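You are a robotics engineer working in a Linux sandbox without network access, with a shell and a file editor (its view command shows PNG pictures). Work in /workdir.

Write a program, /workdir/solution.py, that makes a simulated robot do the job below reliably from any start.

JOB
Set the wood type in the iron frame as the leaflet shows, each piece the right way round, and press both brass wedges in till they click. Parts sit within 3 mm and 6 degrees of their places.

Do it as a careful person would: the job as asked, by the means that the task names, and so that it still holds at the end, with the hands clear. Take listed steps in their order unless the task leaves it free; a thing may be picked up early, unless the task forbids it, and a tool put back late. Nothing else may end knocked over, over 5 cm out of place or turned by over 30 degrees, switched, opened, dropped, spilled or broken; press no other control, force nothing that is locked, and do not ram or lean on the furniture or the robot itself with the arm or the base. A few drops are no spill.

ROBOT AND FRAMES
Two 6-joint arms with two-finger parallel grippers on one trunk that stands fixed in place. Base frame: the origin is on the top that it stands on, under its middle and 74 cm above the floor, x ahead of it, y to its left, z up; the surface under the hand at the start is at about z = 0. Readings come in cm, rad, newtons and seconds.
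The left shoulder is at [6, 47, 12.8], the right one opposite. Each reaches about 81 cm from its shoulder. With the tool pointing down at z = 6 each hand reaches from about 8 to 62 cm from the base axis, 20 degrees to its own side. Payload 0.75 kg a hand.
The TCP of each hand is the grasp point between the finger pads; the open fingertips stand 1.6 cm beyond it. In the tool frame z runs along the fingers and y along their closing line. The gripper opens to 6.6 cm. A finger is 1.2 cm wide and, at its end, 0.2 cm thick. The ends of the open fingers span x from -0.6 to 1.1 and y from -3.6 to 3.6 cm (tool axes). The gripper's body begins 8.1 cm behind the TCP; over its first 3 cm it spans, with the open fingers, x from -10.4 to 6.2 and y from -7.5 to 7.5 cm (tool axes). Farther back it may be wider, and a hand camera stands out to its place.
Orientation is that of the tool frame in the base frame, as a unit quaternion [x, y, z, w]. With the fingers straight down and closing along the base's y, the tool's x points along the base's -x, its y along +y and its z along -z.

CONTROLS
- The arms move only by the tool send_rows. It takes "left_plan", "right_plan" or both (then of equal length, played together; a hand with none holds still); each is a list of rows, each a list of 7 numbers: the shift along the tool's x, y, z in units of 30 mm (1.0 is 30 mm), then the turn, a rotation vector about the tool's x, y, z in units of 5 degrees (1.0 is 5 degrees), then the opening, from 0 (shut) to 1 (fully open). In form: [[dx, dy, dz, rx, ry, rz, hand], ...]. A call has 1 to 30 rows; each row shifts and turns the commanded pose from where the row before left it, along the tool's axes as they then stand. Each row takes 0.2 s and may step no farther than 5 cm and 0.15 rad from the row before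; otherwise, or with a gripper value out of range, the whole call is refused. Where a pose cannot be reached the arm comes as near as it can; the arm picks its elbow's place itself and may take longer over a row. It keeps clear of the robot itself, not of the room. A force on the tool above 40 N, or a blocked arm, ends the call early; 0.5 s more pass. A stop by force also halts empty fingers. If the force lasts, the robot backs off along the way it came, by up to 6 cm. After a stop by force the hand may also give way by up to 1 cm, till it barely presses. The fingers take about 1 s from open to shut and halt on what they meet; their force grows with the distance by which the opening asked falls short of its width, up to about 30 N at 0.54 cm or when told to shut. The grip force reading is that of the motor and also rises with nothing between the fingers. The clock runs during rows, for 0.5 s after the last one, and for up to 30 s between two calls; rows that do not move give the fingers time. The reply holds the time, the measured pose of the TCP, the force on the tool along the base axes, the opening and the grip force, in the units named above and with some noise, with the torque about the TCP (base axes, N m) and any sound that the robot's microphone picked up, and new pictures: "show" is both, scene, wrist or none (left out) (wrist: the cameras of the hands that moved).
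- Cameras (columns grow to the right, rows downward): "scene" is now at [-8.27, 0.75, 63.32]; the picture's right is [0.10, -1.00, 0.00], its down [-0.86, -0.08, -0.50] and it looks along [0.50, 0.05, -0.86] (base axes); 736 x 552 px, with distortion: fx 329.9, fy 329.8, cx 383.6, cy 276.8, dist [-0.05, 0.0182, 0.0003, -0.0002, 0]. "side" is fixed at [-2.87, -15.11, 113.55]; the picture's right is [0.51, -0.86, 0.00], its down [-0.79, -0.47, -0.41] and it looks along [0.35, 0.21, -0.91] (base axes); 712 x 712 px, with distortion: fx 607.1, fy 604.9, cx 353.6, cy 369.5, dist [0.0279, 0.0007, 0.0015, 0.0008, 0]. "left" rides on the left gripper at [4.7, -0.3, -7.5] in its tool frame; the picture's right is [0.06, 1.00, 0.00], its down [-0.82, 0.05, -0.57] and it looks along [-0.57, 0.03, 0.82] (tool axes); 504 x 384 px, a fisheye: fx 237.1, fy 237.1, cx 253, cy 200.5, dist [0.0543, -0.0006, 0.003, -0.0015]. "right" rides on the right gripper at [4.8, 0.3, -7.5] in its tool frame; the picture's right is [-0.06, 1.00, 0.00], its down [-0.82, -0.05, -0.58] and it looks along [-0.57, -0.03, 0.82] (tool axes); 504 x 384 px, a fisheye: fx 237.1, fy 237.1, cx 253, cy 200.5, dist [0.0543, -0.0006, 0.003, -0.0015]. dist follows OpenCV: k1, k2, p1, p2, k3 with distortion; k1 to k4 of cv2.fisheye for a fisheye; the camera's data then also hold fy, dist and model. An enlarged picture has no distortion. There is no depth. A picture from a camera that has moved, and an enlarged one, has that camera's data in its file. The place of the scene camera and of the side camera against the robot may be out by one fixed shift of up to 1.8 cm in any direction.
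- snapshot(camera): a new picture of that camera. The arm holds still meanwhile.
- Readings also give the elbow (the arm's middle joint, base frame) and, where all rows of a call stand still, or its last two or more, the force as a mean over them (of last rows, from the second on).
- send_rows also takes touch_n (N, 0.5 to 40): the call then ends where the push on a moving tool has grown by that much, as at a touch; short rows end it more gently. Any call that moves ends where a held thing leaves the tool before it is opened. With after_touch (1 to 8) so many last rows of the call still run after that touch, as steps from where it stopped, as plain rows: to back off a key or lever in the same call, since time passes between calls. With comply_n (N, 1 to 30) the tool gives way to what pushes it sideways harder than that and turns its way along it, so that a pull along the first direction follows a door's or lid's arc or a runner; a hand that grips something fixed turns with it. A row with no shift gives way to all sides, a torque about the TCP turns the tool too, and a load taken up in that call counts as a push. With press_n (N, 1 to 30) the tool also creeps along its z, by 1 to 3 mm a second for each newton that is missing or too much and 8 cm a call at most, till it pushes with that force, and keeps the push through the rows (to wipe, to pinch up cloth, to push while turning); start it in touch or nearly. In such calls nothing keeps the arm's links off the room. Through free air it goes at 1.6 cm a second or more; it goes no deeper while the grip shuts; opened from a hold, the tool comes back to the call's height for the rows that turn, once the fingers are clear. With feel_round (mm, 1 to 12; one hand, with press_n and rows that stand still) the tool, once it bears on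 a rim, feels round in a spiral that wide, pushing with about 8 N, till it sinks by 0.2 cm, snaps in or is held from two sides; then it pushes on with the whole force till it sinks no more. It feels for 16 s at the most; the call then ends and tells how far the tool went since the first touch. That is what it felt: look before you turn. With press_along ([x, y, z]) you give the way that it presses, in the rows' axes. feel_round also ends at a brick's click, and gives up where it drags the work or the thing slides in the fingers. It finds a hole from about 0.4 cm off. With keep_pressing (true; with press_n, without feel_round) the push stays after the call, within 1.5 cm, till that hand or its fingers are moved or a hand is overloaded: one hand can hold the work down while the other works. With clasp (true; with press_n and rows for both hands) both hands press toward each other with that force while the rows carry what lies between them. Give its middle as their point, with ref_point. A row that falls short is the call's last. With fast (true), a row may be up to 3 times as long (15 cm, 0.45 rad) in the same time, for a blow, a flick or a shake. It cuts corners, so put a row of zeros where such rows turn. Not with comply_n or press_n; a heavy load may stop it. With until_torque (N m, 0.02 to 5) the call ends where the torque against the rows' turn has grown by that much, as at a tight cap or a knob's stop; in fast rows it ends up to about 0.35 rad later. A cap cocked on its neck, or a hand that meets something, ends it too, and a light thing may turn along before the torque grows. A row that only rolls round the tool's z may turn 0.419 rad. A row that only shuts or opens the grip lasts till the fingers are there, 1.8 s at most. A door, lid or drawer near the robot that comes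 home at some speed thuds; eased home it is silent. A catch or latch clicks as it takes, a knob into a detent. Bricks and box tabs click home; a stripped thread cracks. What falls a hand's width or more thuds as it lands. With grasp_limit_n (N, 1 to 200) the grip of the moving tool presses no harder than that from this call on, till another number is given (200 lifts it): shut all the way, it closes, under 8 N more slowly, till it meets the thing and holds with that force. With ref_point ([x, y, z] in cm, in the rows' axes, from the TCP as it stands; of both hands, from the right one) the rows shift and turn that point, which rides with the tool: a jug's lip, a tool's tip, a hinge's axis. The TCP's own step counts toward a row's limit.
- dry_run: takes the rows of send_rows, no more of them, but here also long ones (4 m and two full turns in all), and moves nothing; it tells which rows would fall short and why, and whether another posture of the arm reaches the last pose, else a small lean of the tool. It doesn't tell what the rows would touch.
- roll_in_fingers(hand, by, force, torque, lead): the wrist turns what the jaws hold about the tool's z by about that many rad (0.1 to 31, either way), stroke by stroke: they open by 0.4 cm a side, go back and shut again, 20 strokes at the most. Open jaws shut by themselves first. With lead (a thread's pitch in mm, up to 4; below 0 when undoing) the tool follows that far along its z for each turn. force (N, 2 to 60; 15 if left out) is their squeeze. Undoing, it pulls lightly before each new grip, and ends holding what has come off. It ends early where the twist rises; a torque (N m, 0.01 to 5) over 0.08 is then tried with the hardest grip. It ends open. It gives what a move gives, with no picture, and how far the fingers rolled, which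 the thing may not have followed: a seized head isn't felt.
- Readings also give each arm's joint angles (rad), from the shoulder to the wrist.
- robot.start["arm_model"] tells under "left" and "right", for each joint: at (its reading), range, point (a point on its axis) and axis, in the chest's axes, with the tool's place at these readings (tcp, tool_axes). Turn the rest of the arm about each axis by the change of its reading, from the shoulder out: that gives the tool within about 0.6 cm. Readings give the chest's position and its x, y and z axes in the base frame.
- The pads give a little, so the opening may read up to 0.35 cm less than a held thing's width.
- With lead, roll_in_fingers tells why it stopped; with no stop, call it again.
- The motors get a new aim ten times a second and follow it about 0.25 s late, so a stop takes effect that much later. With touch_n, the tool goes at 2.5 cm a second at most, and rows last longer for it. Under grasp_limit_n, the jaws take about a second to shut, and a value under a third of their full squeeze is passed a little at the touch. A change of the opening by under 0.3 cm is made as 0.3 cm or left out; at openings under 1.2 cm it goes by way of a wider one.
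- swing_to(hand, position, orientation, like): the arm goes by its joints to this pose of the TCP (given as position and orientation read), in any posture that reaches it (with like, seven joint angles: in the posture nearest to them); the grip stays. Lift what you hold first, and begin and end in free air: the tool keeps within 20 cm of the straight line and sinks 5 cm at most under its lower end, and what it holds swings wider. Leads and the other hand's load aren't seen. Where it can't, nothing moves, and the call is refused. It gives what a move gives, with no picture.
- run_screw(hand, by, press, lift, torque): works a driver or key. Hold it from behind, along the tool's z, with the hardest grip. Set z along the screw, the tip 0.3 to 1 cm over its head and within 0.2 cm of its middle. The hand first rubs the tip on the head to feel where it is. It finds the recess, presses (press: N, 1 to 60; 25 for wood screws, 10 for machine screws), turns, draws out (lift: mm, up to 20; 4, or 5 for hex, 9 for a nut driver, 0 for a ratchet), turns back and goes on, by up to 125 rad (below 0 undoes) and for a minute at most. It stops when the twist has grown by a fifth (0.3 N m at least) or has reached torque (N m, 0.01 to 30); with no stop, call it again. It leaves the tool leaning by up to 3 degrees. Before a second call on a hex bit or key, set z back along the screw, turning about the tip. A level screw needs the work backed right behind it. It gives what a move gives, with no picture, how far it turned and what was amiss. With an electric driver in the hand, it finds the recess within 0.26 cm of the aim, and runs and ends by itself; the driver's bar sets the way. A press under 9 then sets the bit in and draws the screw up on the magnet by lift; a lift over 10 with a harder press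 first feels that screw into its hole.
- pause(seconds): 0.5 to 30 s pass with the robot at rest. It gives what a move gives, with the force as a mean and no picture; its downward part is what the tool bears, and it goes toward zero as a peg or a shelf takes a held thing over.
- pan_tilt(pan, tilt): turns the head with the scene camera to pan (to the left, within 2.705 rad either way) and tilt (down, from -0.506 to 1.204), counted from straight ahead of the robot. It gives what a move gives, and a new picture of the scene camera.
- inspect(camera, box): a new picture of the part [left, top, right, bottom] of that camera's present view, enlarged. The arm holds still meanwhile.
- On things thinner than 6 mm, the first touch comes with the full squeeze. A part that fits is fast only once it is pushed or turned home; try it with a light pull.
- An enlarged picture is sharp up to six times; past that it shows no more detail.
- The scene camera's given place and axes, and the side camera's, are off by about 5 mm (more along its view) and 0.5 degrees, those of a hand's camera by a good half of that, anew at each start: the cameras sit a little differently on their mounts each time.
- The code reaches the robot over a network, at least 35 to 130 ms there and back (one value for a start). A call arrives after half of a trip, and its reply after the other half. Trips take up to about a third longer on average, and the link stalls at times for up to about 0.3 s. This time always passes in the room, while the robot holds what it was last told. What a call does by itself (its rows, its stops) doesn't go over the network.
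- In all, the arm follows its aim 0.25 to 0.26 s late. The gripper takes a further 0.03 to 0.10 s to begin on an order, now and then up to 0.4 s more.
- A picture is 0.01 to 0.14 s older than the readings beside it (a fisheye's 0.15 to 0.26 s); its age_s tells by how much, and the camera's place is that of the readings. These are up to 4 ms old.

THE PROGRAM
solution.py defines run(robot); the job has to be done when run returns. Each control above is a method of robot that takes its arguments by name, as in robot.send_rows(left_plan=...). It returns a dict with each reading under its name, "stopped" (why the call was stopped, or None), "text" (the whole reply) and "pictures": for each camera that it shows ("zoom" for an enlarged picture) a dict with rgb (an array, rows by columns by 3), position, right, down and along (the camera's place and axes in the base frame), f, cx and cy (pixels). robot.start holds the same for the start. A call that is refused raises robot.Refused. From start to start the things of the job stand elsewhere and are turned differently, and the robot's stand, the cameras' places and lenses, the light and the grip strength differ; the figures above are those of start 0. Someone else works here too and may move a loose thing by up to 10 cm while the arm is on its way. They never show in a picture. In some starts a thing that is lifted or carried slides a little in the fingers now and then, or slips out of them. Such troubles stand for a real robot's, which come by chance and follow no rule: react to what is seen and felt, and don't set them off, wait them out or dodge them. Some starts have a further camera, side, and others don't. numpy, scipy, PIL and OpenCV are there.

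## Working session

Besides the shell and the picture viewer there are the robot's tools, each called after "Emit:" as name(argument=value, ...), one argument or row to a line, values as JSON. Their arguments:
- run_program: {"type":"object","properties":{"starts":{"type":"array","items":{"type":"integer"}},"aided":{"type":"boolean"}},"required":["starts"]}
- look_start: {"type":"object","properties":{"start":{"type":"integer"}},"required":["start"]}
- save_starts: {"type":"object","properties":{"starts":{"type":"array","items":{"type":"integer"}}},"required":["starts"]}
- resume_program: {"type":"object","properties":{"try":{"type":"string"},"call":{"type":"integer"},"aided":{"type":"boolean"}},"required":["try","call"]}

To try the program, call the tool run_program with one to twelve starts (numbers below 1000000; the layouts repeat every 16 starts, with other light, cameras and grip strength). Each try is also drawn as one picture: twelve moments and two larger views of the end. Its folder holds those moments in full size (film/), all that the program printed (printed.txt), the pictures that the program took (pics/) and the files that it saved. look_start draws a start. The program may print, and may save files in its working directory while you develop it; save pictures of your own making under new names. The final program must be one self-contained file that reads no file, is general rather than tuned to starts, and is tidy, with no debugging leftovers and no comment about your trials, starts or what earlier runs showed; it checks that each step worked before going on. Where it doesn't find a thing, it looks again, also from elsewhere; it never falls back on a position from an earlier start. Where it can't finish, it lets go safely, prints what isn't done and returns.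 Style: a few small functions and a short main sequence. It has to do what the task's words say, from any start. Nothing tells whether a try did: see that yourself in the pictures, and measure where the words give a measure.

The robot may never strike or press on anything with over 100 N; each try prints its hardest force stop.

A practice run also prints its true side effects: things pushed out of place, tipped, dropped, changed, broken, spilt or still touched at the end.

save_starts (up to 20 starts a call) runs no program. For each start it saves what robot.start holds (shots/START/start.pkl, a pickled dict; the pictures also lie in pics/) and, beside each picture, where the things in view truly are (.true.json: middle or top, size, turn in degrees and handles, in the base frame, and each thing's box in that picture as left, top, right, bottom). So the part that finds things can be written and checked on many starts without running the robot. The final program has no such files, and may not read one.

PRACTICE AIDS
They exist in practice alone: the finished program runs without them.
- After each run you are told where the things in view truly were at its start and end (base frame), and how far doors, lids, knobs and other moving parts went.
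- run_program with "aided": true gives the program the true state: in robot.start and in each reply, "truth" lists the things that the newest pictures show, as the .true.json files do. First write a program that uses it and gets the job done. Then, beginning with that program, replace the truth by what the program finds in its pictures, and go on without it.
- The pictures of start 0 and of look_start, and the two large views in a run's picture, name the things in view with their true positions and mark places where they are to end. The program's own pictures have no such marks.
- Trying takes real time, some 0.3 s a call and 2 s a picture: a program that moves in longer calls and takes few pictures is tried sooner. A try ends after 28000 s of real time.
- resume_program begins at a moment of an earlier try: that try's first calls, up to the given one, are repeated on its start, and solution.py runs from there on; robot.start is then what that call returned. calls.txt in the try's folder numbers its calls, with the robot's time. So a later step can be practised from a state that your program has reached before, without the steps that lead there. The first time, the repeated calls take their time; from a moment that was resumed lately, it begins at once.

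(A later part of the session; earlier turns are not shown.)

View /workdir/pics/a.png

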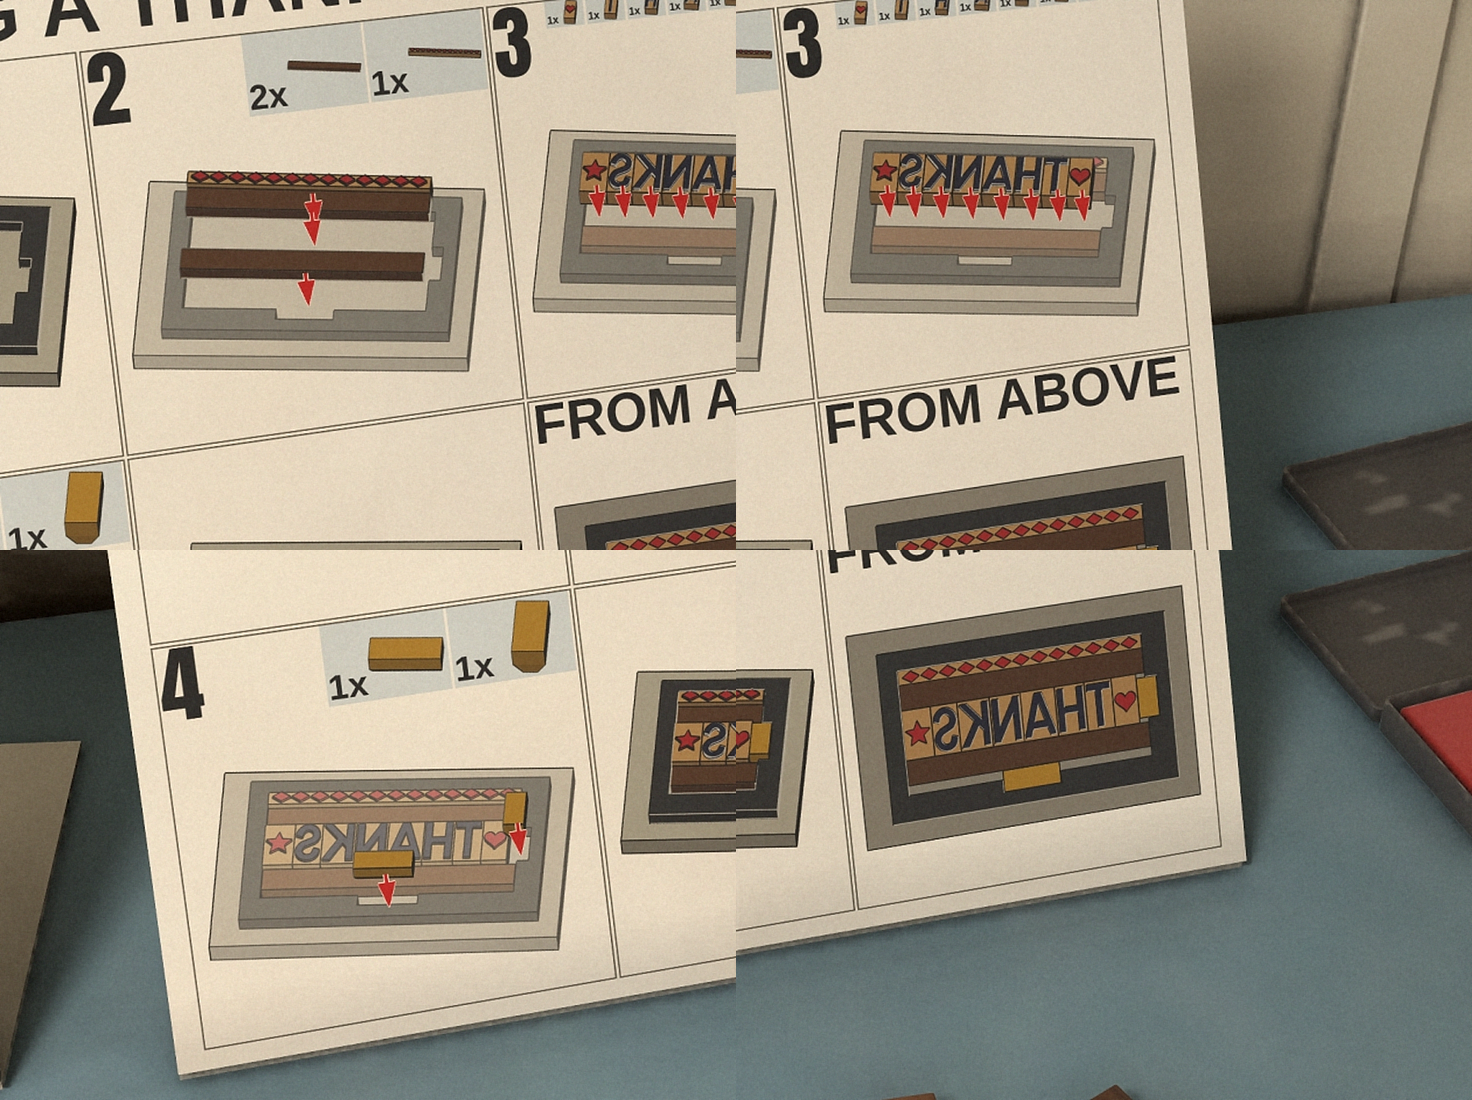

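View /workdir/runs/002_start0/pics/013_zoom.png

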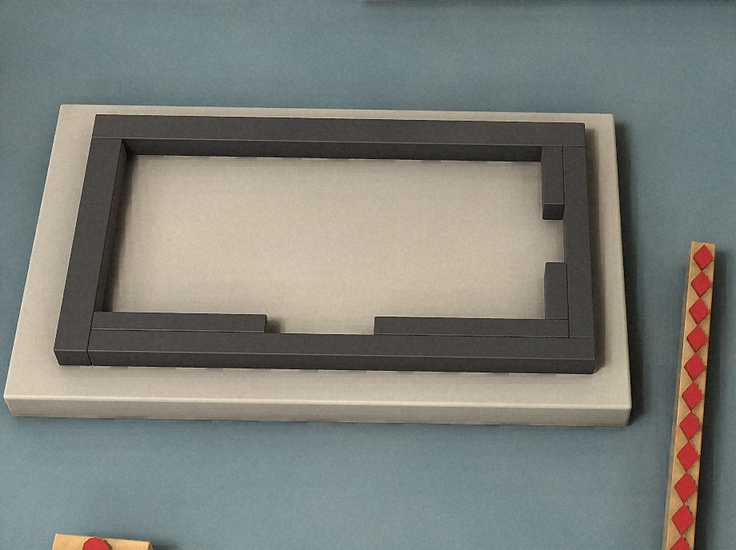

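View /workdir/runs/002_start0/pics/014_zoom.png

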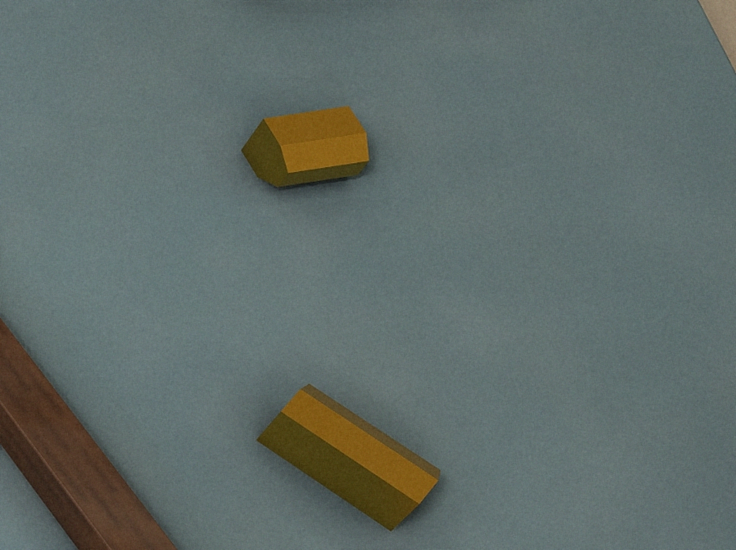

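```bash
mkdir -p /workdir/dev && cd /workdir && cat > dev/probe_base.py <<'E'
import numpy as np, pickle
from scipy.spatial.transform import Rotation as Rot
DOWN=np.diag([-1.,1,-1])
def rz(a): return Rot.from_euler('z',a,degrees=True).as_matrix()
def ry(a): return Rot.from_euler('y',a,degrees=True).as_matrix()
def rx(a): return Rot.from_euler('x',a,degrees=True).as_matrix()
def rows_to(p0,R0,p1,R1,g,step=3.0):
    rv=Rot.from_matrix(R0.T@R1).as_rotvec()
    n=int(max(1,np.ceil(np.linalg.norm(p1-p0)/step),np.ceil(np.linalg.norm(rv)/0.12)))
    rows=[];R=R0.copy()
    for i in range(n):
        d=R.T@(p1-p0)/n
        rows.append([*(d/3),*(np.degrees(rv/n)/5),g])
        R=R@Rot.from_rotvec(rv/n).as_matrix()
    return rows
class Log:
    def __init__(s,robot):
        s.r=robot; s.log=[]; s.last=robot.start; s.add('start',{},robot.start)
        s.g={'left':1,'right':1}
    def add(s,name,kw,r):
        d={k:v for k,v in r.items() if k!='pictures'}
        d['pictures']={c:{k:v for k,v in p.items() if k!='rgb'} for c,p in r.get('pictures',{}).items()}
        s.log.append((name,kw,d))
        if 'left_position' in r: s.last=r
    def __getattr__(s,name):
        def f(tag=None,**kw):
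            r=getattr(s.r,name)(**kw); s.add(name,dict(kw,tag=tag),r); return r
        return f
    def pose(s,h):
        return np.array(s.last[h+'_position']),Rot.from_quat(s.last[h+'_orientation']).as_matrix()
    def go(s,h,p,R,g=None,step=3.0,**kw):
        if g is not None: s.g[h]=g
        rows=rows_to(*s.pose(h),np.array(p,float),R,s.g[h],step)
        kw.setdefault('show','none')
        for i in range(0,len(rows),30):
            r=s.send_rows(**{h+'_plan':rows[i:i+30]},**kw)
        q,Q=s.pose(h)
        print(h,'aim',np.round(p,2),'err',np.round(q-p,2),np.round(np.degrees(Rot.from_matrix(Q@R.T).as_rotvec()),2),'F',r[h+'_force'],r['stopped'])
        return r
    def save(s):
        pickle.dump(s.log,open('log.pkl','wb'))
E
cat dev/probe_base.py > solution.py; cat >> solution.py <<'E'
def run(robot):
    L=Log(robot)
    L.go('right',[25,-45,28],DOWN)
    L.go('left',[34,14,18],rz(-90)@DOWN)
    L.snapshot(camera='left')
    r=L.inspect(camera='left',box=[100,0,400,230]); print(r['text'])
    # small steps
    for k,d in enumerate([(0,0,0)]*2+[(0.1,0,0)]*6+[(-0.1,0,0)]*6+[(0,0.1,0)]*6+[(0,-0.1,0)]*6+[(0,0,0.1)]*6+[(0,0,-0.1)]*6):
        r=L.send_rows(left_plan=[[d[0]/3,d[1]/3,d[2]/3,0,0,0,1]],show='none')
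        print(d,r['t'],r['left_position'],r['left_orientation'],r['left_force'])
    for k in range(3):
        r=L.pause(seconds=1); print('pause',r['t'],r['left_position'],r['left_orientation'],r['left_force'])
    L.go('left',[34,6,12],rz(-90)@DOWN); L.snapshot(camera='left')
    L.go('left',[34,6,8],rz(-90)@DOWN,g=0.62); L.pause(seconds=1);L.snapshot(camera='left'); L.snapshot(camera='scene')
    r=L.inspect(camera='left',box=[100,0,400,230])
    L.go('left',[34,6,8],rz(-90)@DOWN,g=0); L.pause(seconds=1);L.snapshot(camera='left')
    r=L.inspect(camera='left',box=[200,100,300,180])
    r=L.dry_run(left_plan=[[-10,0,0,0,0,0,0],[10,0,0,0,0,0,0],[10,0,0,0,0,0,0]]); print(r)
    L.save()
E
```

```text
(no output)
```

Emit:
run_program(
  starts=[0],
  aided=true,
)

```text
start 0: the program ran to its end; ended at 47 s after 57 calls; force stops 0; side effects: none; picture: runs/003_start0/film.png
truly, at the start (base frame, cm): star type block middle [16.2, 28.3, 1.2], turned -61.0 degrees; letter s type block middle [43.1, 44.9, 1.2], turned 151.0 degrees; letter k type block middle [15.9, 22.1, 1.2], turned 122.0 degrees; letter n type block middle [31.8, 52.8, 1.2], turned -43.0 degrees; letter a type block middle [26.3, 47.2, 1.2], turned 87.0 degrees; letter h type block middle [30.9, 26.8, 1.2], turned 162.0 degrees; letter t type block middle [42.9, 32.6, 1.2], turned 56.0 degrees; heart type block middle [18.0, 14.2, 1.2], turned -5.0 degrees; diamond border strip middle [25.1, -12.3, 1.2], turned -8.0 degrees; spacing stick middle [35.3, -32.7, 0.7], turned -157.0 degrees; spacing stick middle [35.8, -22.5, 0.7], turned -2.0 degrees; long brass wedge middle [31.8, -44.2, 0.9], turned -135.0 degrees; short brass wedge middle [44.9, -46.5, 0.9],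 turned -168.0 degrees; type layout card middle [64.9, 26.4, 10.7], turned -98.0 degrees; leaflet middle [63.8, -16.6, 13.3], turned -88.0 degrees
truly, at the end (base frame, cm): star type block middle [16.2, 28.3, 1.2], turned -61.0 degrees; letter s type block middle [43.1, 44.9, 1.2], turned 151.0 degrees; letter k type block middle [15.9, 22.1, 1.2], turned 122.0 degrees; letter n type block middle [31.8, 52.8, 1.2], turned -43.0 degrees; letter a type block middle [26.3, 47.2, 1.2], turned 87.0 degrees; letter h type block middle [30.9, 26.8, 1.2], turned 162.0 degrees; letter t type block middle [42.9, 32.6, 1.2], turned 56.0 degrees; heart type block middle [18.0, 14.2, 1.2], turned -5.0 degrees; diamond border strip middle [25.1, -12.3, 1.2], turned -8.0 degrees; spacing stick middle [35.3, -32.7, 0.7], turned -157.0 degrees; spacing stick middle [35.8, -22.5, 0.7], turned -2.0 degrees; long brass wedge middle [31.8, -44.2, 0.9], turned -135.0 degrees; short brass wedge middle [44.9, -46.5, 0.9], turned -168.0 degrees; leaflet middle [63.8, -16.6, 13.3], turned -88.0 degrees; type layout card middle [64.9, 26.4, 10.7], turned -98.0 degrees; ink pad middle [61.5, -51.0, 0.8], turned -82.0 degrees
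d would fall short: row 1, 2 (row 1: the arm is stretched; short by 19.5 cm and 0.0 rad; another posture of the arm reaches the last pose)', 'left hand would fall short': 'row 1, 2 (row 1: the arm is stretched; short by 19.5 cm and 0.0 rad; another posture of the arm reaches the last pose)', 'truth': [{'name': 'star type block', 'centre': [16.2, 28.3, 1.2], 'size': [2.5, 4.2, 2.3], 'yaw': -61.0, 'tilt': 0, 'foot_top_z': [0.0, 2.3]}, {'name': 'letter s type block', 'centre': [43.1, 44.9, 1.2], 'size': [2.3, 4.2, 2.3], 'yaw': 151.0, 'tilt': 0, 'foot_top_z': [0.0, 2.3]}, {'name': 'letter k type block', 'centre': [15.9, 22.1, 1.2], 'size': [2.8, 4.2, 2.3], 'yaw': 122.0, 'tilt': 0, 'foot_top_z': [0.0, 2.3]}, {'name': 'letter n type block', 'centre': [31.8, 52.8, 1.2], 'size': [2.7, 4.2, 2.3], 'yaw': -43.0, 'tilt': 0, 'foot_top_z': [0.0, 2.3]}, {'name': 'letter a type block', 'centre': [26.3, 47.2, 1.2], 'size': [3.0, 4.2, 2.3], 'yaw': 87.0, 'tilt': 0, 'foot_top_z': [0.0, 2.3]}, {'name': 'letter h type block', 'centre': [30.9, 26.8, 1.2], 'size': [2.6, 4.2, 2.3], 'yaw': 162.0, 'tilt': 0, 'foot_top_z': [0.0, 2.3]}, {'name': 'letter t type block', 'centre': [42.9, 32.6, 1.2], 'size': [2.4, 4.2, 2.3], 'yaw': 56.0, 'tilt': 0, 'foot_top_z': [0.0, 2.3]}, {'name': 'heart type block', 'centre': [18.0, 14.2, 1.2], 'size': [2.2, 4.2, 2.3], 'yaw': -5.0, 'tilt': 0, 'foot_top_z': [0.0, 2.3]}, {'name': 'diamond border strip', 'centre': [25.1, -12.3, 1.2], 'size': [21.4, 1.2, 2.3], 'yaw': -8.0, 'tilt': 0, 'foot_top_z': [0.0, 2.3]}, {'name': 'spacing stick', 'centre': [35.3, -32.7, 0.7], 'size': [21.4, 2.1, 1.4], 'yaw': -157.0, 'tilt': 0, 'foot_top_z': [0.0, 1.4]}, {'name': 'spacing stick', 'centre': [35.8, -22.5, 0.7], 'size': [21.4, 2.1, 1.4], 'yaw': -2.0, 'tilt': 0, 'foot_top_z': [0.0, 1.4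]}, {'name': 'long brass wedge', 'centre': [31.8, -44.2, 0.9], 'size': [5.0, 1.8, 2.2], 'yaw': -135.0, 'tilt': 90, 'foot_top_z': [0.0, 1.8]}, {'name': 'short brass wedge', 'centre': [44.9, -46.5, 0.9], 'size': [1.8, 3.4, 2.2], 'yaw': -168.0, 'tilt': 90, 'foot_top_z': [0.0, 1.8]}, {'name': 'leaflet', 'centre': [63.8, -16.6, 13.3], 'size': [42.0, 19.3, 26.5], 'yaw': -88.0, 'tilt': 0, 'foot_top_z': [0.0, 26.5]}, {'name': 'type layout card', 'centre': [64.9, 26.4, 10.7], 'size': [36.0, 16.3, 21.3], 'yaw': -98.0, 'tilt': 0, 'foot_top_z': [0.0, 21.3]}, {'name': 'ink pad', 'centre': [61.5, -51.0, 0.8], 'size': [11.0, 14.4, 1.6], 'yaw': -82.0, 'tilt': 0, 'foot_top_z': [0.0, 1.6]}], 'pictures': {}}
```

```bash
cd /workdir; cut -c1-170 runs/003_start0/printed.txt | head -60; ls runs/003_start0 runs/003_start0/pics; cat runs/003_start0/pics/*zoom.json; python -c "
from PIL import Image
import numpy as np,glob
fs=sorted(glob.glob('runs/003_start0/pics/*_left.png'))[1:]
g=lambda f:np.array(Image.open(f).convert('RGB'))
a=[g(f) for f in fs]
Image.fromarray(np.vstack([np.hstack(a[:2]),np.hstack(a[2:4])])).save('pics/a.png')
"
```

```text
right aim [ 25 -45  28] err [ 0.19 -0.12 -0.21] [ 0.69  0.   -0.11] F [5.0, 0.1, 3.1] None
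left aim [34 14 18] err [-0.14  0.23  0.05] [0.49 0.   0.16] F [-3.9, 5.7, -2.1] None
1.14 times; it has an f, cx and cy of its own
(0, 0, 0) 7.6 [33.87, 14.21, 18.06] [0.706, 0.708, 0.003, -0.003] [-3.3, 3.5, -0.8]
(0, 0, 0) 8.4 [33.88, 14.2, 18.06] [0.706, 0.708, 0.003, -0.003] [-2.2, 4.8, -0.6]
(0.1, 0, 0) 9.3 [33.92, 14.17, 18.06] [0.707, 0.708, 0.003, -0.002] [-1.6, 1.4, 1.0]
(0.1, 0, 0) 10.0 [33.92, 14.17, 18.06] [0.707, 0.708, 0.003, -0.002] [-1.2, 0.9, 0.5]
(0.1, 0, 0) 10.8 [33.97, 14.19, 18.05] [0.707, 0.707, 0.003, -0.002] [1.6, -2.0, 1.6]
(0.1, 0, 0) 11.5 [33.95, 14.26, 17.95] [0.707, 0.707, 0.003, -0.003] [4.2, -4.1, 2.9]
(0.1, 0, 0) 12.3 [33.95, 14.27, 17.94] [0.707, 0.707, 0.003, -0.003] [3.9, -4.7, 3.2]
(0.1, 0, 0) 13.0 [34.01, 14.37, 17.84] [0.707, 0.707, 0.003, -0.004] [4.1, -5.8, 3.1]
(-0.1, 0, 0) 13.8 [34.03, 14.4, 17.83] [0.707, 0.707, 0.003, -0.004] [-0.4, 1.2, -0.8]
(-0.1, 0, 0) 14.5 [34.03, 14.4, 17.83] [0.707, 0.707, 0.003, -0.004] [-2.0, 1.9, -0.7]
(-0.1, 0, 0) 15.3 [34.03, 14.4, 17.84] [0.707, 0.707, 0.003, -0.004] [-0.2, -0.4, 0.1]
(-0.1, 0, 0) 16.0 [34.03, 14.39, 17.84] [0.707, 0.707, 0.003, -0.004] [-0.9, 2.1, -1.2]
(-0.1, 0, 0) 16.8 [34.01, 14.36, 17.85] [0.706, 0.708, 0.003, -0.004] [-5.3, 5.4, -2.0]
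(-0.1, 0, 0) 17.5 [33.96, 14.22, 17.98] [0.707, 0.708, 0.003, -0.002] [-5.1, 7.1, -3.6]
(0, 0.1, 0) 18.3 [34.07, 14.1, 18.02] [0.706, 0.708, 0.002, -0.001] [-5.7, 6.9, -3.0]
(0, 0.1, 0) 19.1 [34.11, 14.05, 18.07] [0.706, 0.708, 0.002, -0.001] [-6.3, 7.2, -3.4]
(0, 0.1, 0) 19.8 [34.19, 13.99, 17.99] [0.706, 0.708, 0.002, -0.001] [-6.0, 6.9, -2.6]
(0, 0.1, 0) 20.6 [34.23, 14.02, 18.0] [0.707, 0.707, 0.003, -0.002] [-4.6, 5.3, -2.4]
(0, 0.1, 0) 21.3 [34.26, 13.99, 18.03] [0.707, 0.707, 0.002, -0.001] [-5.7, 7.2, -2.9]
(0, 0.1, 0) 22.1 [34.38, 13.98, 18.03] [0.707, 0.707, 0.002, -0.001] [-6.1, 7.1, -3.2]
(0, -0.1, 0) 22.9 [34.39, 13.97, 18.04] [0.707, 0.707, 0.002, -0.001] [-1.9, 1.6, 0.7]
(0, -0.1, 0) 23.6 [34.39, 13.98, 18.03] [0.707, 0.707, 0.002, -0.001] [-1.1, 2.0, -0.4]
(0, -0.1, 0) 24.4 [34.39, 13.98, 18.03] [0.707, 0.707, 0.002, -0.001] [0.1, -0.5, 0.9]
(0, -0.1, 0) 25.2 [34.39, 13.98, 18.02] [0.707, 0.707, 0.002, -0.001] [2.5, -1.9, 0.9]
(0, -0.1, 0) 25.9 [34.35, 13.97, 18.0] [0.707, 0.708, 0.003, -0.003] [3.6, -4.5, 2.6]
(0, -0.1, 0) 26.7 [34.34, 13.97, 17.96] [0.707, 0.708, 0.003, -0.003] [4.4, -5.8, 1.6]
(0, 0, 0.1) 27.5 [34.26, 13.98, 17.8] [0.706, 0.708, 0.003, -0.004] [4.6, -4.5, 2.3]
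(0, 0, 0.1) 28.2 [34.26, 13.97, 17.77] [0.706, 0.708, 0.003, -0.003] [3.8, -4.5, 2.1]
(0, 0, 0.1) 29.0 [34.26, 13.98, 17.68] [0.707, 0.708, 0.003, -0.003] [4.8, -4.1, 3.0]
(0, 0, 0.1) 29.7 [34.25, 13.99, 17.67] [0.707, 0.708, 0.003, -0.003] [3.3, -4.0, 1.9]
(0, 0, 0.1) 30.5 [34.22, 13.96, 17.54] [0.707, 0.708, 0.003, -0.003] [4.4, -4.3, 3.2]
(0, 0, 0.1) 31.2 [34.25, 13.98, 17.46] [0.707, 0.708, 0.003, -0.003] [4.0, -2.8, 2.8]
(0, 0, -0.1) 32.0 [34.25, 13.98, 17.42] [0.707, 0.708, 0.003, -0.003] [1.9, -1.7, 0.6]
(0, 0, -0.1) 32.7 [34.24, 13.99, 17.41] [0.707, 0.708, 0.003, -0.003] [3.9, -4.3, 0.7]
(0, 0, -0.1) 33.5 [34.18, 14.02, 17.4] [0.706, 0.708, 0.003, -0.004] [0.2, 0.2, -2.1]
(0, 0, -0.1) 34.2 [34.13, 14.07, 17.41] [0.706, 0.708, 0.003, -0.006] [-0.2, 0.1, -2.6]
(0, 0, -0.1) 35.0 [34.07, 14.13, 17.43] [0.706, 0.708, 0.002, -0.007] [-2.0, 2.2, -4.0]
(0, 0, -0.1) 35.8 [34.09, 14.12, 17.55] [0.706, 0.708, 0.003, -0.008] [-3.3, 3.6, -3.7]
pause 37.3 [34.09, 14.1, 17.59] [0.706, 0.708, 0.002, -0.007] [-3.2, 3.6, -3.7]
pause 38.8 [34.09, 14.08, 17.6] [0.706, 0.708, 0.003, -0.007] [0.0, -1.5, -1.4]
pause 40.4 [34.09, 14.07, 17.62] [0.706, 0.708, 0.003, -0.006] [0.2, 0.0, -1.8]
left aim [34  6 12] err [-0.25  0.19  0.44] [ 0.24 -0.08 -0.16] F [-5.7, 8.0, -1.5] None
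left aim [34  6  8] err [ 0.33 -0.54  0.49] [-0.89 -0.73 -0.16] F [0.7, -1.4, 3.2] None
left aim [34  6  8] err [-0.08  0.09 -0.53] [ 0.16  0.32 -0.16] F [3.7, -5.6, 2.1] None
{'stopped': None, 'text': 'left hand would fall short: row 1, 2 (row 1: the arm is stretched; short by 19.5 cm and 0.0 rad; another posture of the arm reaches the last po
runs/003_start0:
calls.txt
film
film.png
log.pkl
pics
printed.txt
solution.py

runs/003_start0/pics:
000_left.json
000_left.png
000_right.json
000_right.png
000_scene.json
000_scene.png
000_side.json
000_side.png
004_left.json
004_left.png
005_zoom.json
005_zoom.png
054_left.json
054_left.png
058_left.json
058_left.png
059_scene.json
059_scene.png
060_zoom.json
060_zoom.png
063_left.json
063_left.png
064_zoom.json
064_zoom.png
{"position": [33.59, 18.92, 25.64], "right": [0.9979, 0.0646, 0.0012], "down": [0.0524, -0.8214, 0.5679], "along": [0.0377, -0.5666, -0.8231], "f": 269.6, "cx": 258.6, "cy": 402.3, "age_s": 0.205}{"position": [33.96, 10.32, 15.88], "right": [0.9983, 0.0571, 0.0133], "down": [0.0383, -0.8073, 0.589], "along": [0.0445, -0.5875, -0.808], "f": 269.6, "cx": 258.6, "cy": 402.3, "age_s": 0.215}{"position": [33.69, 10.84, 15.01], "right": [0.9983, 0.0595, -0.0039], "down": [0.051, -0.8179, 0.5731], "along": [0.031, -0.5723, -0.8195], "f": 1119.4, "cx": 267.2, "cy": 553.6, "age_s": 0.232}
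```

View /workdir/pics/a.png

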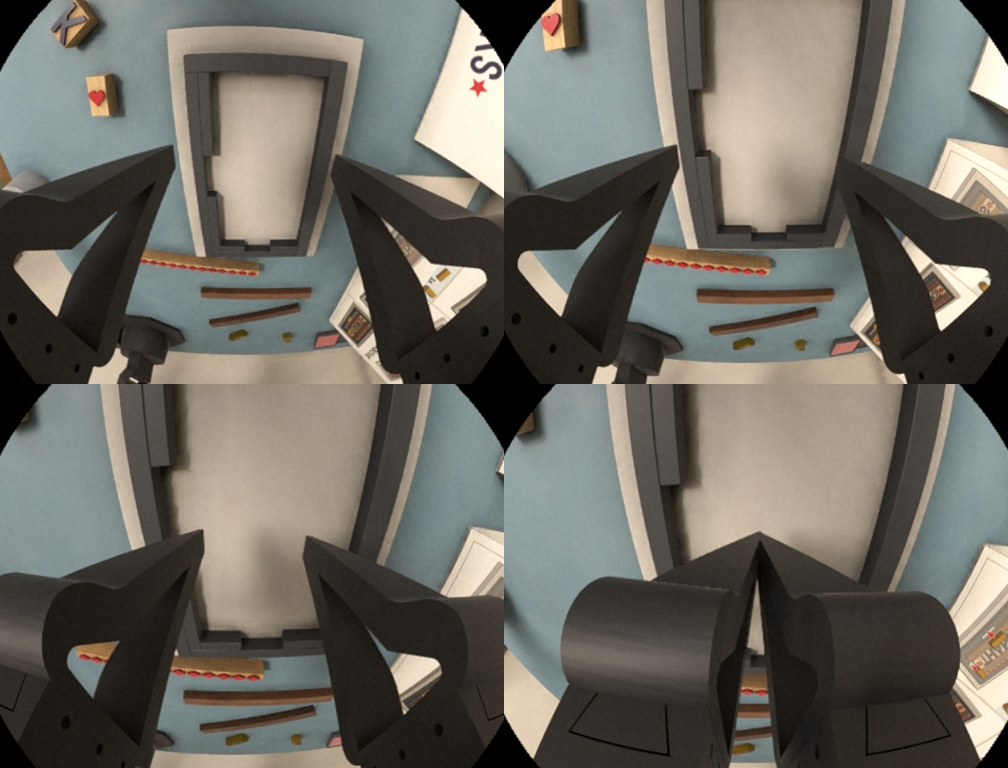

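```bash
cd /workdir && cat > dev/util.py <<'E'
import json, numpy as np, cv2, glob, pickle
from PIL import Image
def load(path):
    d=json.load(open(path.replace('.png','.json')))
    for k in ('position','right','down','along','dist'):
        if k in d: d[k]=np.array(d[k],float)
    d['rgb']=np.array(Image.open(path).convert('RGB'))
    return d
def save(a,name='pics/a.png'): Image.fromarray(np.clip(a,0,255).astype(np.uint8)).save('/workdir/'+name)
def grid(ims,nc,scale=1):
    h=max(i.shape[0] for i in ims); w=max(i.shape[1] for i in ims)
    nr=(len(ims)+nc-1)//nc
    o=np.zeros((nr*h,nc*w,3),np.uint8)
    for k,i in enumerate(ims):
        if i.ndim==2: i=np.dstack([i]*3)
        o[k//nc*h:k//nc*h+i.shape[0],k%nc*w:k%nc*w+i.shape[1]]=np.clip(i,0,255)
    if scale!=1: o=cv2.resize(o,None,fx=scale,fy=scale,interpolation=cv2.INTER_AREA if scale<1 else cv2.INTER_CUBIC)
    return o
E
python - <<'E'
import sys; sys.path.insert(0,'/workdir/dev')
from util import *
p=load('/workdir/runs/002_start0/pics/013_zoom.png')
def bp(u,v,z):
    d=p['along']+p['right']*(u-p['cx'])/p['f']+p['down']*(v-p['cy'])/p['f']
    return p['position']+d*(z-p['position'][2])/d[2]
print('plate bottom',bp(14,417,0),bp(627,426,0))
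for z in (1.8,2,2.2): print(z,bp(4,398,z),bp(631,405,z),bp(61,104,z),bp(613,114,z))
print('frame bottom',bp(58,365,2),bp(595,373,2))
for z in (3.4,3.6): print(z,bp(54,350,z),bp(597,359,z),bp(96,114,z),bp(584,123,z))
z=3.6
for n,uv in dict(il=(124,139),ir=(541,146),nl=(93,312),nr=(545,319),n1=(266,315),n2=(375,317),n3=(265,333),r1=(543,204),r2=(545,263),r3=(564,204)).items(): print(n,bp(*uv,z).round(2))
a=p['rgb']
save(grid([a[90:190,50:170],a[290:430,0:140],a[100:230,510:640],a[290:430,510:640],a[290:360,250:390],a[190:280,520:600]],3,3.5))
E
```

```text
plate bottom [27.17274521 21.04153758  0.        ] [26.72749753 -8.48226584  0.        ]
1.8 [27.20300989 21.08040682  1.8       ] [26.87196874 -8.50047244  1.8       ] [45.33923547 20.94497576  1.8       ] [44.68793586 -8.67422551  1.8       ]
2 [27.08963342 21.01229495  2.        ] [26.75966239 -8.47296162  2.        ] [45.16723213 20.87730169  2.        ] [44.5180379  -8.64615302  2.        ]
2.2 [26.97625695 20.94418308  2.2       ] [26.64735604 -8.4454508   2.2       ] [44.99522878 20.80962761  2.2       ] [44.34813993 -8.61808053  2.2       ]
frame bottom [28.90099948 18.72753397  2.        ] [28.49916154 -6.87211784  2.        ]
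3.4 [28.88500484 18.60665723  3.4       ] [28.43294763 -6.84798928  3.4       ] [43.28565785 18.48428213  3.4       ] [42.71914255 -6.91036647  3.4       ]
3.6 [28.76303701 18.54494607  3.6       ] [28.31247991 -6.82523173  3.6       ] [43.11590289 18.42297706  3.6       ] [42.55126751 -6.88740192  3.6       ]
il [41.45 16.77  3.6 ]
ir [41.02 -4.62  3.6 ]
nl [30.88 16.99  3.6 ]
nr [30.52 -4.48  3.6 ]
n1 [30.72  8.76  3.6 ]
n2 [30.62  3.58  3.6 ]
n3 [29.72  8.74  3.6 ]
r1 [37.32 -4.6   3.6 ]
r2 [33.75 -4.58  3.6 ]
r3 [37.32 -5.65  3.6 ]
```

View /workdir/runs/003_start0/pics/064_zoom.png

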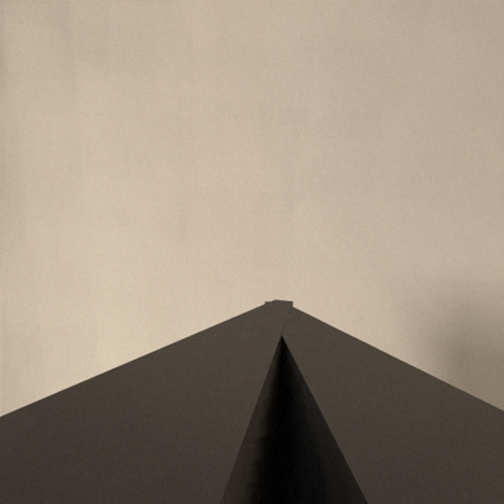

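```bash
cd /workdir && cat >> dev/probe_base.py <<'E'

SIGN={'left':np.array([-1,1,1,-1,1,-1.]),'right':np.ones(6)}
SH={'left':np.array([6,47,12.8]),'right':np.array([6,-47,12.8])}
UP=np.hypot(5.955,30); BEND=np.arctan2(5.955,30); FORE=30.; HAND=19.97
def Rz(a): return np.array([[np.cos(a),-np.sin(a),0],[np.sin(a),np.cos(a),0],[0,0,1]])
def Ry(a): return np.array([[np.cos(a),0,np.sin(a)],[0,1,0],[-np.sin(a),0,np.cos(a)]])
def fk(h,t):
    A=Rz(t[0]); F=A@Ry(t[1]+t[2]); R=F@Rz(t[3])@Ry(t[4])@Rz(t[5])
    return SH[h]+UP*(A@Ry(t[1]+BEND))[:,2]+FORE*F[:,2]+HAND*R[:,2],R
def ik(h,p,R):
    w=p-HAND*R[:,2]-SH[h]; r=np.hypot(w[0],w[1]); d=np.linalg.norm(w)
    c=(d*d-UP*UP-FORE*FORE)/(2*UP*FORE)
    if abs(c)>1: return None
    e=np.arccos(c); a=np.arctan2(r,w[2])-np.arctan2(FORE*np.sin(e),UP+FORE*c)
    t0=np.arctan2(w[1],w[0]); M=(Rz(t0)@Ry(a+e)).T@R
    return np.array([t0,a-BEND,e+BEND,np.arctan2(M[1,2],M[0,2]),np.arccos(M[2,2]),np.arctan2(M[2,1],-M[2,0])])
def joints(r,h): return np.array(r[h+'_joint angles'])[[0,1,3,4,5,6]]*SIGN[h]
def row(p0,R0,p1,R1,g):
    return [*(R0.T@(p1-p0)/3),*(np.degrees(Rot.from_matrix(R0.T@R1).as_rotvec())/5),g]
def proj(p,P):
    d=np.array(P)-p['position']; x=np.array([d@p['right'],d@p['down']])/(d@p['along'])
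    r2=x@x; k=p.get('dist',[0]*5)
    if p.get('model')=='fisheye':
        r=np.sqrt(r2); t=np.arctan(r); x=x/r*t*(1+k[0]*t**2+k[1]*t**4+k[2]*t**6+k[3]*t**8)
    else: x=x*(1+k[0]*r2+k[1]*r2*r2)
    return p['cx']+p['f']*x[0],p['cy']+p['f']*x[1]
E
cat dev/probe_base.py > solution.py; cat >> solution.py <<'E'
def run(robot):
    L=Log(robot)
    truth=robot.start['truth']
    L.go('right',[15,-55,30],DOWN)
    L.go('left',[15,60,30],DOWN)
    p=L.pan_tilt(pan=0,tilt=1.0)['pictures']['scene']
    side=L.snapshot(camera='side')['pictures']['side']
    for cam,p,w in (('scene',p,61),('side',side,60)):
        H,W=p['rgb'].shape[:2]; hh=w*H/W
        for t in truth[:13]:
            u,v=proj(p,t['centre'])
            L.inspect(tag=t['name'],camera=cam,box=[int(u-w),int(v-hh),int(u+w),int(v+hh)])
        u,v=proj(p,[35.5,6,2])
        w=72 if cam=='scene' else 95
        hh=w*H/W
        L.inspect(tag='frame',camera=cam,box=[int(u-w),int(v-hh),int(u+w),int(v+hh)])
    h='left'
    L.go(h,[34,20,20],rz(-90)@DOWN)
    for base in ([34,14,12],[25,35,12]):
        pc,Rc=np.array(base,float),rz(-90)@DOWN
        r=L.swing_to(hand=h,position=list(pc),orientation=list(Rot.from_matrix(Rc).as_quat()))
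        print(r['text'].split('\n')[0], r['stopped'])
        tc=ik(h,pc,Rc)
        print('swing',((joints(r,h)-tc)*1000).round(1), r[h+'_position'], fk(h,joints(r,h))[0])
        for sg in (1,-1,-1,1):
          for k in range(1):
            t1=tc+sg*0.03*np.array([1,1,-1,1,1,1]); p1,R1=fk(h,t1)
            rows=[]
            for i in range(3):
                pa,Ra=fk(h,tc+(t1-tc)*i/3); pb,Rb=fk(h,tc+(t1-tc)*(i+1)/3); rows.append(row(pa,Ra,pb,Rb,1))
            r=L.send_rows(left_plan=rows,show='none'); tc=t1
            print(sg,((joints(r,h)-tc)*1000).round(1),r['t'],r[h+'_force'])
            for j in range(3):
                r=L.pause(seconds=1 if j<2 else 5)
                print('   pause',((joints(r,h)-tc)*1000).round(1),r['t'],r[h+'_force'])
        for sg in [1]*10+[-1]*14:
            t1=tc+sg*0.002*np.array([1,1,-1,1,1,1])
            r=L.send_rows(left_plan=[row(*fk(h,tc),*fk(h,t1),1)],show='none'); tc=t1
            print('small',sg,((joints(r,h)-tc)*1000).round(1),r['t'],r[h+'_force'])
    L.save()
E
```

```text
(no output)
```

Emit:
run_program(
  starts=[0],
  aided=true,
)

```text
start 0: the program ran to its end; ended at 132 s after 115 calls; force stops 0; side effects: none; picture: runs/004_start0/film.png
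truly, at the start (base frame, cm): star type block middle [16.2, 28.3, 1.2], turned -61.0 degrees; letter s type block middle [43.1, 44.9, 1.2], turned 151.0 degrees; letter k type block middle [15.9, 22.1, 1.2], turned 122.0 degrees; letter n type block middle [31.8, 52.8, 1.2], turned -43.0 degrees; letter a type block middle [26.3, 47.2, 1.2], turned 87.0 degrees; letter h type block middle [30.9, 26.8, 1.2], turned 162.0 degrees; letter t type block middle [42.9, 32.6, 1.2], turned 56.0 degrees; heart type block middle [18.0, 14.2, 1.2], turned -5.0 degrees; diamond border strip middle [25.1, -12.3, 1.2], turned -8.0 degrees; spacing stick middle [35.3, -32.7, 0.7], turned -157.0 degrees; spacing stick middle [35.8, -22.5, 0.7], turned -2.0 degrees; long brass wedge middle [31.8, -44.2, 0.9], turned -135.0 degrees; short brass wedge middle [44.9, -46.5, 0.9], turned -168.0 degrees; type layout card middle [64.9, 26.4, 10.7], turned -98.0 degrees; leaflet middle [63.8, -16.6, 13.3], turned -88.0 degrees
truly, at the end (base frame, cm): star type block middle [16.2, 28.3, 1.2], turned -61.0 degrees; letter s type block middle [43.1, 44.9, 1.2], turned 151.0 degrees; letter k type block middle [15.9, 22.1, 1.2], turned 122.0 degrees; letter n type block middle [31.8, 52.8, 1.2], turned -43.0 degrees; letter a type block middle [26.3, 47.2, 1.2], turned 87.0 degrees; letter h type block middle [30.9, 26.8, 1.2], turned 162.0 degrees; letter t type block middle [42.9, 32.6, 1.2], turned 56.0 degrees; heart type block middle [18.0, 14.2, 1.2], turned -5.0 degrees; diamond border strip middle [25.1, -12.3, 1.2], turned -8.0 degrees; spacing stick middle [35.3, -32.7, 0.7], turned -157.0 degrees; spacing stick middle [35.8, -22.5, 0.7], turned -2.0 degrees; long brass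 wedge middle [31.8, -44.2, 0.9], turned -135.0 degrees; short brass wedge middle [44.9, -46.5, 0.9], turned -168.0 degrees; type layout card middle [64.9, 26.4, 10.7], turned -98.0 degrees
.7 14.8 -4.  -1.2 -2.5] 75.4 [-4.1, 2.0, -3.5]
   pause [-0.7  3.7 12.8 -4.  -1.2 -0.5] 77.0 [-4.9, 1.9, -2.2]
   pause [-0.7  3.7 10.8 -4.   0.8 -0.5] 78.5 [-3.7, 2.9, -1.5]
   pause [ 1.3  3.7  9.8 -4.   0.8 -0.5] 84.0 [-2.8, 0.4, -1.3]
-1 [ 4.3 14.7 -1.2  3.   7.8  4.5] 85.2 [6.0, -3.1, 2.7]
   pause [ 4.3 10.7  1.8  2.   4.8  4.5] 86.8 [5.7, -2.1, 0.7]
   pause [4.3 8.7 3.8 2.  4.8 4.5] 88.3 [4.4, -2.1, 2.0]
   pause [3.3 8.7 5.8 2.  2.8 4.5] 93.8 [3.5, -1.7, -0.6]
-1 [ 1.3 12.7 -2.2  6.   4.8  3.5] 95.0 [5.8, -2.2, 1.3]
   pause [ 1.3 12.7 -0.2  6.   4.8  3.5] 96.5 [5.3, -2.6, 0.9]
   pause [ 1.3 12.7 -0.2  6.   4.8  3.5] 98.1 [4.8, -2.9, 0.7]
   pause [ 1.3 11.7  3.8  6.   2.8  3.5] 103.6 [4.2, -1.6, 1.0]
1 [-0.7 -6.3 17.8 -2.  -2.2  1.5] 104.8 [-4.9, 1.9, -3.2]
   pause [-0.7 -4.3 15.8 -2.  -1.2  1.5] 106.3 [-4.0, 1.2, -2.6]
   pause [-0.7 -4.3 15.8 -2.  -1.2  1.5] 107.9 [-4.2, 2.2, -2.6]
   pause [-0.7 -4.3 12.8 -2.   0.8  1.5] 113.4 [-2.7, 2.0, -0.8]
small 1 [-2.7 -1.3 14.8  0.  -1.2 -2.5] 114.2 [-4.0, 1.7, -2.2]
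small 1 [-0.7 -2.3 16.8 -2.  -3.2 -2.5] 114.9 [-3.1, 2.7, -2.2]
small 1 [-2.7  1.7 11.8 -3.   1.8 -4.5] 115.7 [-5.1, 1.7, -2.9]
small 1 [-3.7  0.7 13.8 -5.  -0.2 -4.5] 116.4 [-5.0, 1.3, -1.3]
small 1 [-1.7 -1.3 15.8 -7.  -2.2 -5.5] 117.2 [-4.7, 1.4, -1.9]
small 1 [-3.7  2.7 13.8 -5.  -2.2 -0.5] 117.9 [-4.0, 2.4, -2.5]
small 1 [-3.7  1.7 15.8  0.  -4.2  1.5] 118.7 [-2.9, 0.1, -1.8]
small 1 [-4.7 -0.3 16.8 -2.  -6.2 -2.5] 119.4 [-4.6, 0.7, -1.5]
small 1 [-2.7  1.7 16.8 -1.  -5.2 -0.5] 120.2 [-4.4, 2.2, -2.5]
small 1 [ 0.3 -0.3 18.8 -3.  -5.2  2.5] 121.0 [-3.4, 2.4, -2.4]
small -1 [ 2.3  1.7 14.8 -1.  -3.2  4.5] 121.7 [-4.2, 1.7, -1.1]
small -1 [ 1.3  3.7 12.8  1.  -1.2  2.5] 122.5 [-3.0, 3.3, -1.9]
small -1 [ 1.3  5.7 10.8  3.   0.8  1.5] 123.2 [0.1, 1.6, -0.6]
small -1 [3.3 7.7 8.8 5.  2.8 3.5] 124.0 [0.0, 0.0, 0.0]
small -1 [5.3 9.7 6.8 4.  1.8 5.5] 124.7 [2.7, -2.4, -0.5]
small -1 [ 3.3 11.7  4.8  6.   3.8  5.5] 125.5 [3.2, -1.6, 0.2]
small -1 [-1.7 13.7  2.8  8.   5.8  0.5] 126.2 [2.8, -0.1, 0.5]
small -1 [-0.7 13.7  0.8  6.   3.8  0.5] 127.0 [5.6, -3.1, 0.6]
small -1 [-0.7 12.7  0.8  8.   5.8  2.5] 127.7 [5.2, -3.1, 0.2]
small -1 [ 1.3 14.7 -1.2  2.   7.8  3.5] 128.5 [4.9, -3.9, 0.3]
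small -1 [ 1.3 14.7 -3.2  4.   7.8 -0.5] 129.2 [6.2, -3.4, 1.3]
small -1 [ 2.3 12.7 -2.2  4.   4.8  1.5] 130.0 [5.3, -2.3, 1.7]
small -1 [ 4.3 14.7 -4.2  6.   6.8  2.5] 130.8 [5.6, -2.8, 1.0]
small -1 [-2.7 15.7 -4.2  8.   8.8 -2.5] 131.5 [5.2, -2.9, 1.8]
```

```bash
cd /workdir; cut -c1-170 runs/004_start0/printed.txt | head -52; python - <<'E'
import sys; sys.path.insert(0,'/workdir/dev')
from util import *
fs=sorted(glob.glob('runs/004_start0/pics/*zoom.png')); print(len(fs),fs[0])
ims=[]
for f in fs[:8]+fs[11:13]+fs[14:22]+fs[25:27]:
    a=load(f)['rgb']; h,w=a.shape[:2]; ims.append(a[h//2-100:h//2+100,w//2-100:w//2+100])
save(grid(ims,5,1.4))
E
```

```text
right aim [ 15 -55  30] err [-0.22  0.11 -0.6 ] [1.38 0.11 0.  ] F [-2.1, 1.5, -4.4] None
left aim [15 60 30] err [-0.19 -0.1  -0.52] [-1.03 -0.11  0.34] F [-1.0, -2.1, -5.8] None
left aim [34 20 20] err [-0.23  0.57 -0.29] [1.54 0.73 0.16] F [-4.2, 5.9, -2.3] None
t: 14.8 None
swing [1.2 3.5 0.8 2.  6.1 1.4] [33.97, 14.16, 11.83] [33.97346953 14.16978126 11.82491091]
1 [-5.8  3.5 17.8 -2.  -5.9 -3.6] 16.1 [-5.5, 6.9, -2.0]
   pause [-3.8  4.5 14.8 -2.  -2.9  1.4] 17.7 [-5.4, 6.3, -1.0]
   pause [-3.8  6.5 14.8 -2.  -2.9  1.4] 19.2 [-4.7, 4.9, -0.7]
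   pause [-3.8  6.5 10.8 -2.  -2.9  1.4] 24.8 [-3.9, 3.7, -1.0]
-1 [ 0.2 31.5 -3.2  7.   5.1  1.4] 25.9 [7.5, -7.4, 0.5]
   pause [ 0.2 31.5 -1.2  5.   5.1  1.4] 27.5 [7.8, -8.2, 0.0]
   pause [ 0.2 29.5 -1.2  5.   5.1  1.4] 29.0 [6.4, -7.3, -0.1]
   pause [ 0.2 27.5  1.8  5.   3.1  1.4] 34.6 [5.5, -5.2, -0.6]
-1 [ 0.2 31.5 -3.2  7.   5.1  1.4] 35.7 [6.9, -8.0, -0.1]
   pause [ 0.2 29.5 -3.2  6.   5.1  1.4] 37.3 [6.6, -6.9, 0.4]
   pause [ 0.2 29.5 -1.2  6.   5.1  1.4] 38.8 [6.0, -7.0, 0.2]
   pause [-1.8 28.5 -0.2  6.   5.1  1.4] 44.3 [5.5, -5.6, -0.8]
1 [ 0.2  3.5 17.8 -2.  -3.9 -3.6] 45.5 [-5.9, 7.1, -1.6]
   pause [ 0.2  3.5 15.8 -2.  -1.9 -3.6] 47.0 [-4.8, 5.0, -1.5]
   pause [ 0.2  3.5 15.8 -2.  -1.9 -3.6] 48.6 [-4.3, 5.4, -2.2]
   pause [ 0.2  5.5 12.8 -2.  -1.9 -3.6] 54.1 [-3.5, 3.9, -0.8]
small 1 [-1.8  3.5 14.8 -4.  -1.9 -3.6] 54.9 [-5.9, 5.9, -1.6]
small 1 [-0.8  4.5 14.8 -6.  -0.9 -0.6] 55.6 [-5.9, 6.0, -2.2]
small 1 [-2.8  4.5 14.8 -1.  -2.9 -2.6] 56.4 [-4.7, 5.5, -2.0]
small 1 [-0.8  2.5 15.8 -3.  -4.9 -2.6] 57.1 [-3.7, 4.7, -0.6]
small 1 [-1.8  5.5 11.8 -5.  -1.9 -3.6] 57.9 [-6.3, 6.6, -1.2]
small 1 [-3.8  5.5 12.8 -2.  -3.9 -5.6] 58.7 [-2.6, 1.5, 1.2]
small 1 [ 0.2  5.5 14.8 -4.  -3.9 -1.6] 59.4 [-4.5, 5.3, -1.7]
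small 1 [-0.8  3.5 16.8 -6.  -5.9 -2.6] 60.2 [-5.0, 4.8, -1.1]
small 1 [-2.8  4.5 14.8  3.  -2.9 -5.6] 60.9 [-5.8, 6.1, -1.0]
small 1 [-2.8  4.5 14.8  1.  -0.9 -4.6] 61.7 [-6.5, 6.3, -1.2]
small -1 [-0.8  8.5 11.8  3.   1.1 -2.6] 62.4 [-4.9, 6.7, -1.4]
small -1 [ 1.2 10.5  7.8  5.   4.1 -0.6] 63.2 [-6.0, 6.4, -1.7]
small -1 [ 3.2 12.5  5.8  5.   6.1  1.4] 63.9 [-2.5, 1.2, -0.4]
small -1 [ 3.2 14.5  3.8 -2.   5.1  1.4] 64.8 [-0.2, 0.5, 0.9]
small -1 [ 2.2 16.5  1.8  0.   5.1  0.4] 65.5 [1.6, -2.0, 1.1]
small -1 [ 2.2 18.5 -0.2  2.   7.1  0.4] 66.3 [0.8, -0.8, 0.5]
small -1 [ 2.2 20.5  2.8  3.  -0.9  0.4] 67.2 [3.5, -3.5, -0.3]
small -1 [ 4.2 22.5  0.8  5.   2.1  2.4] 67.9 [0.7, -1.8, -0.3]
small -1 [ 3.2 22.5 -1.2  5.   4.1  3.4] 68.7 [5.2, -5.9, 0.8]
small -1 [ 3.2 24.5  0.8  7.   3.1  3.4] 69.4 [5.4, -6.3, 1.2]
small -1 [ 3.2 26.5 -1.2  9.   5.1  1.4] 70.2 [4.8, -6.3, 0.0]
small -1 [ 4.2 28.5 -3.2  4.   7.1  2.4] 71.1 [4.0, -6.0, 0.4]
small -1 [ 2.2 30.5 -4.2  6.   6.1  2.4] 71.9 [5.6, -6.3, -0.4]
small -1 [ 1.2 30.5 -4.2  8.   8.1  0.4] 72.6 [6.9, -7.9, 0.9]
t: 74.3 None
swing [-0.7 10.7 -1.2 -0.   2.8  1.5] [24.96, 35.0, 11.76] [24.96610281 35.00326029 11.79190176]
1 [-0.7  1.7 14.8 -4.  -1.2 -2.5] 75.4 [-4.1, 2.0, -3.5]
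   pause [-0.7  3.7 12.8 -4.  -1.2 -0.5] 77.0 [-4.9, 1.9, -2.2]
   pause [-0.7  3.7 10.8 -4.   0.8 -0.5] 78.5 [-3.7, 2.9, -1.5]
   pause [ 1.3  3.7  9.8 -4.   0.8 -0.5] 84.0 [-2.8, 0.4, -1.3]
-1 [ 4.3 14.7 -1.2  3.   7.8  4.5] 85.2 [6.0, -3.1, 2.7]
28 runs/004_start0/pics/006_zoom.png
```

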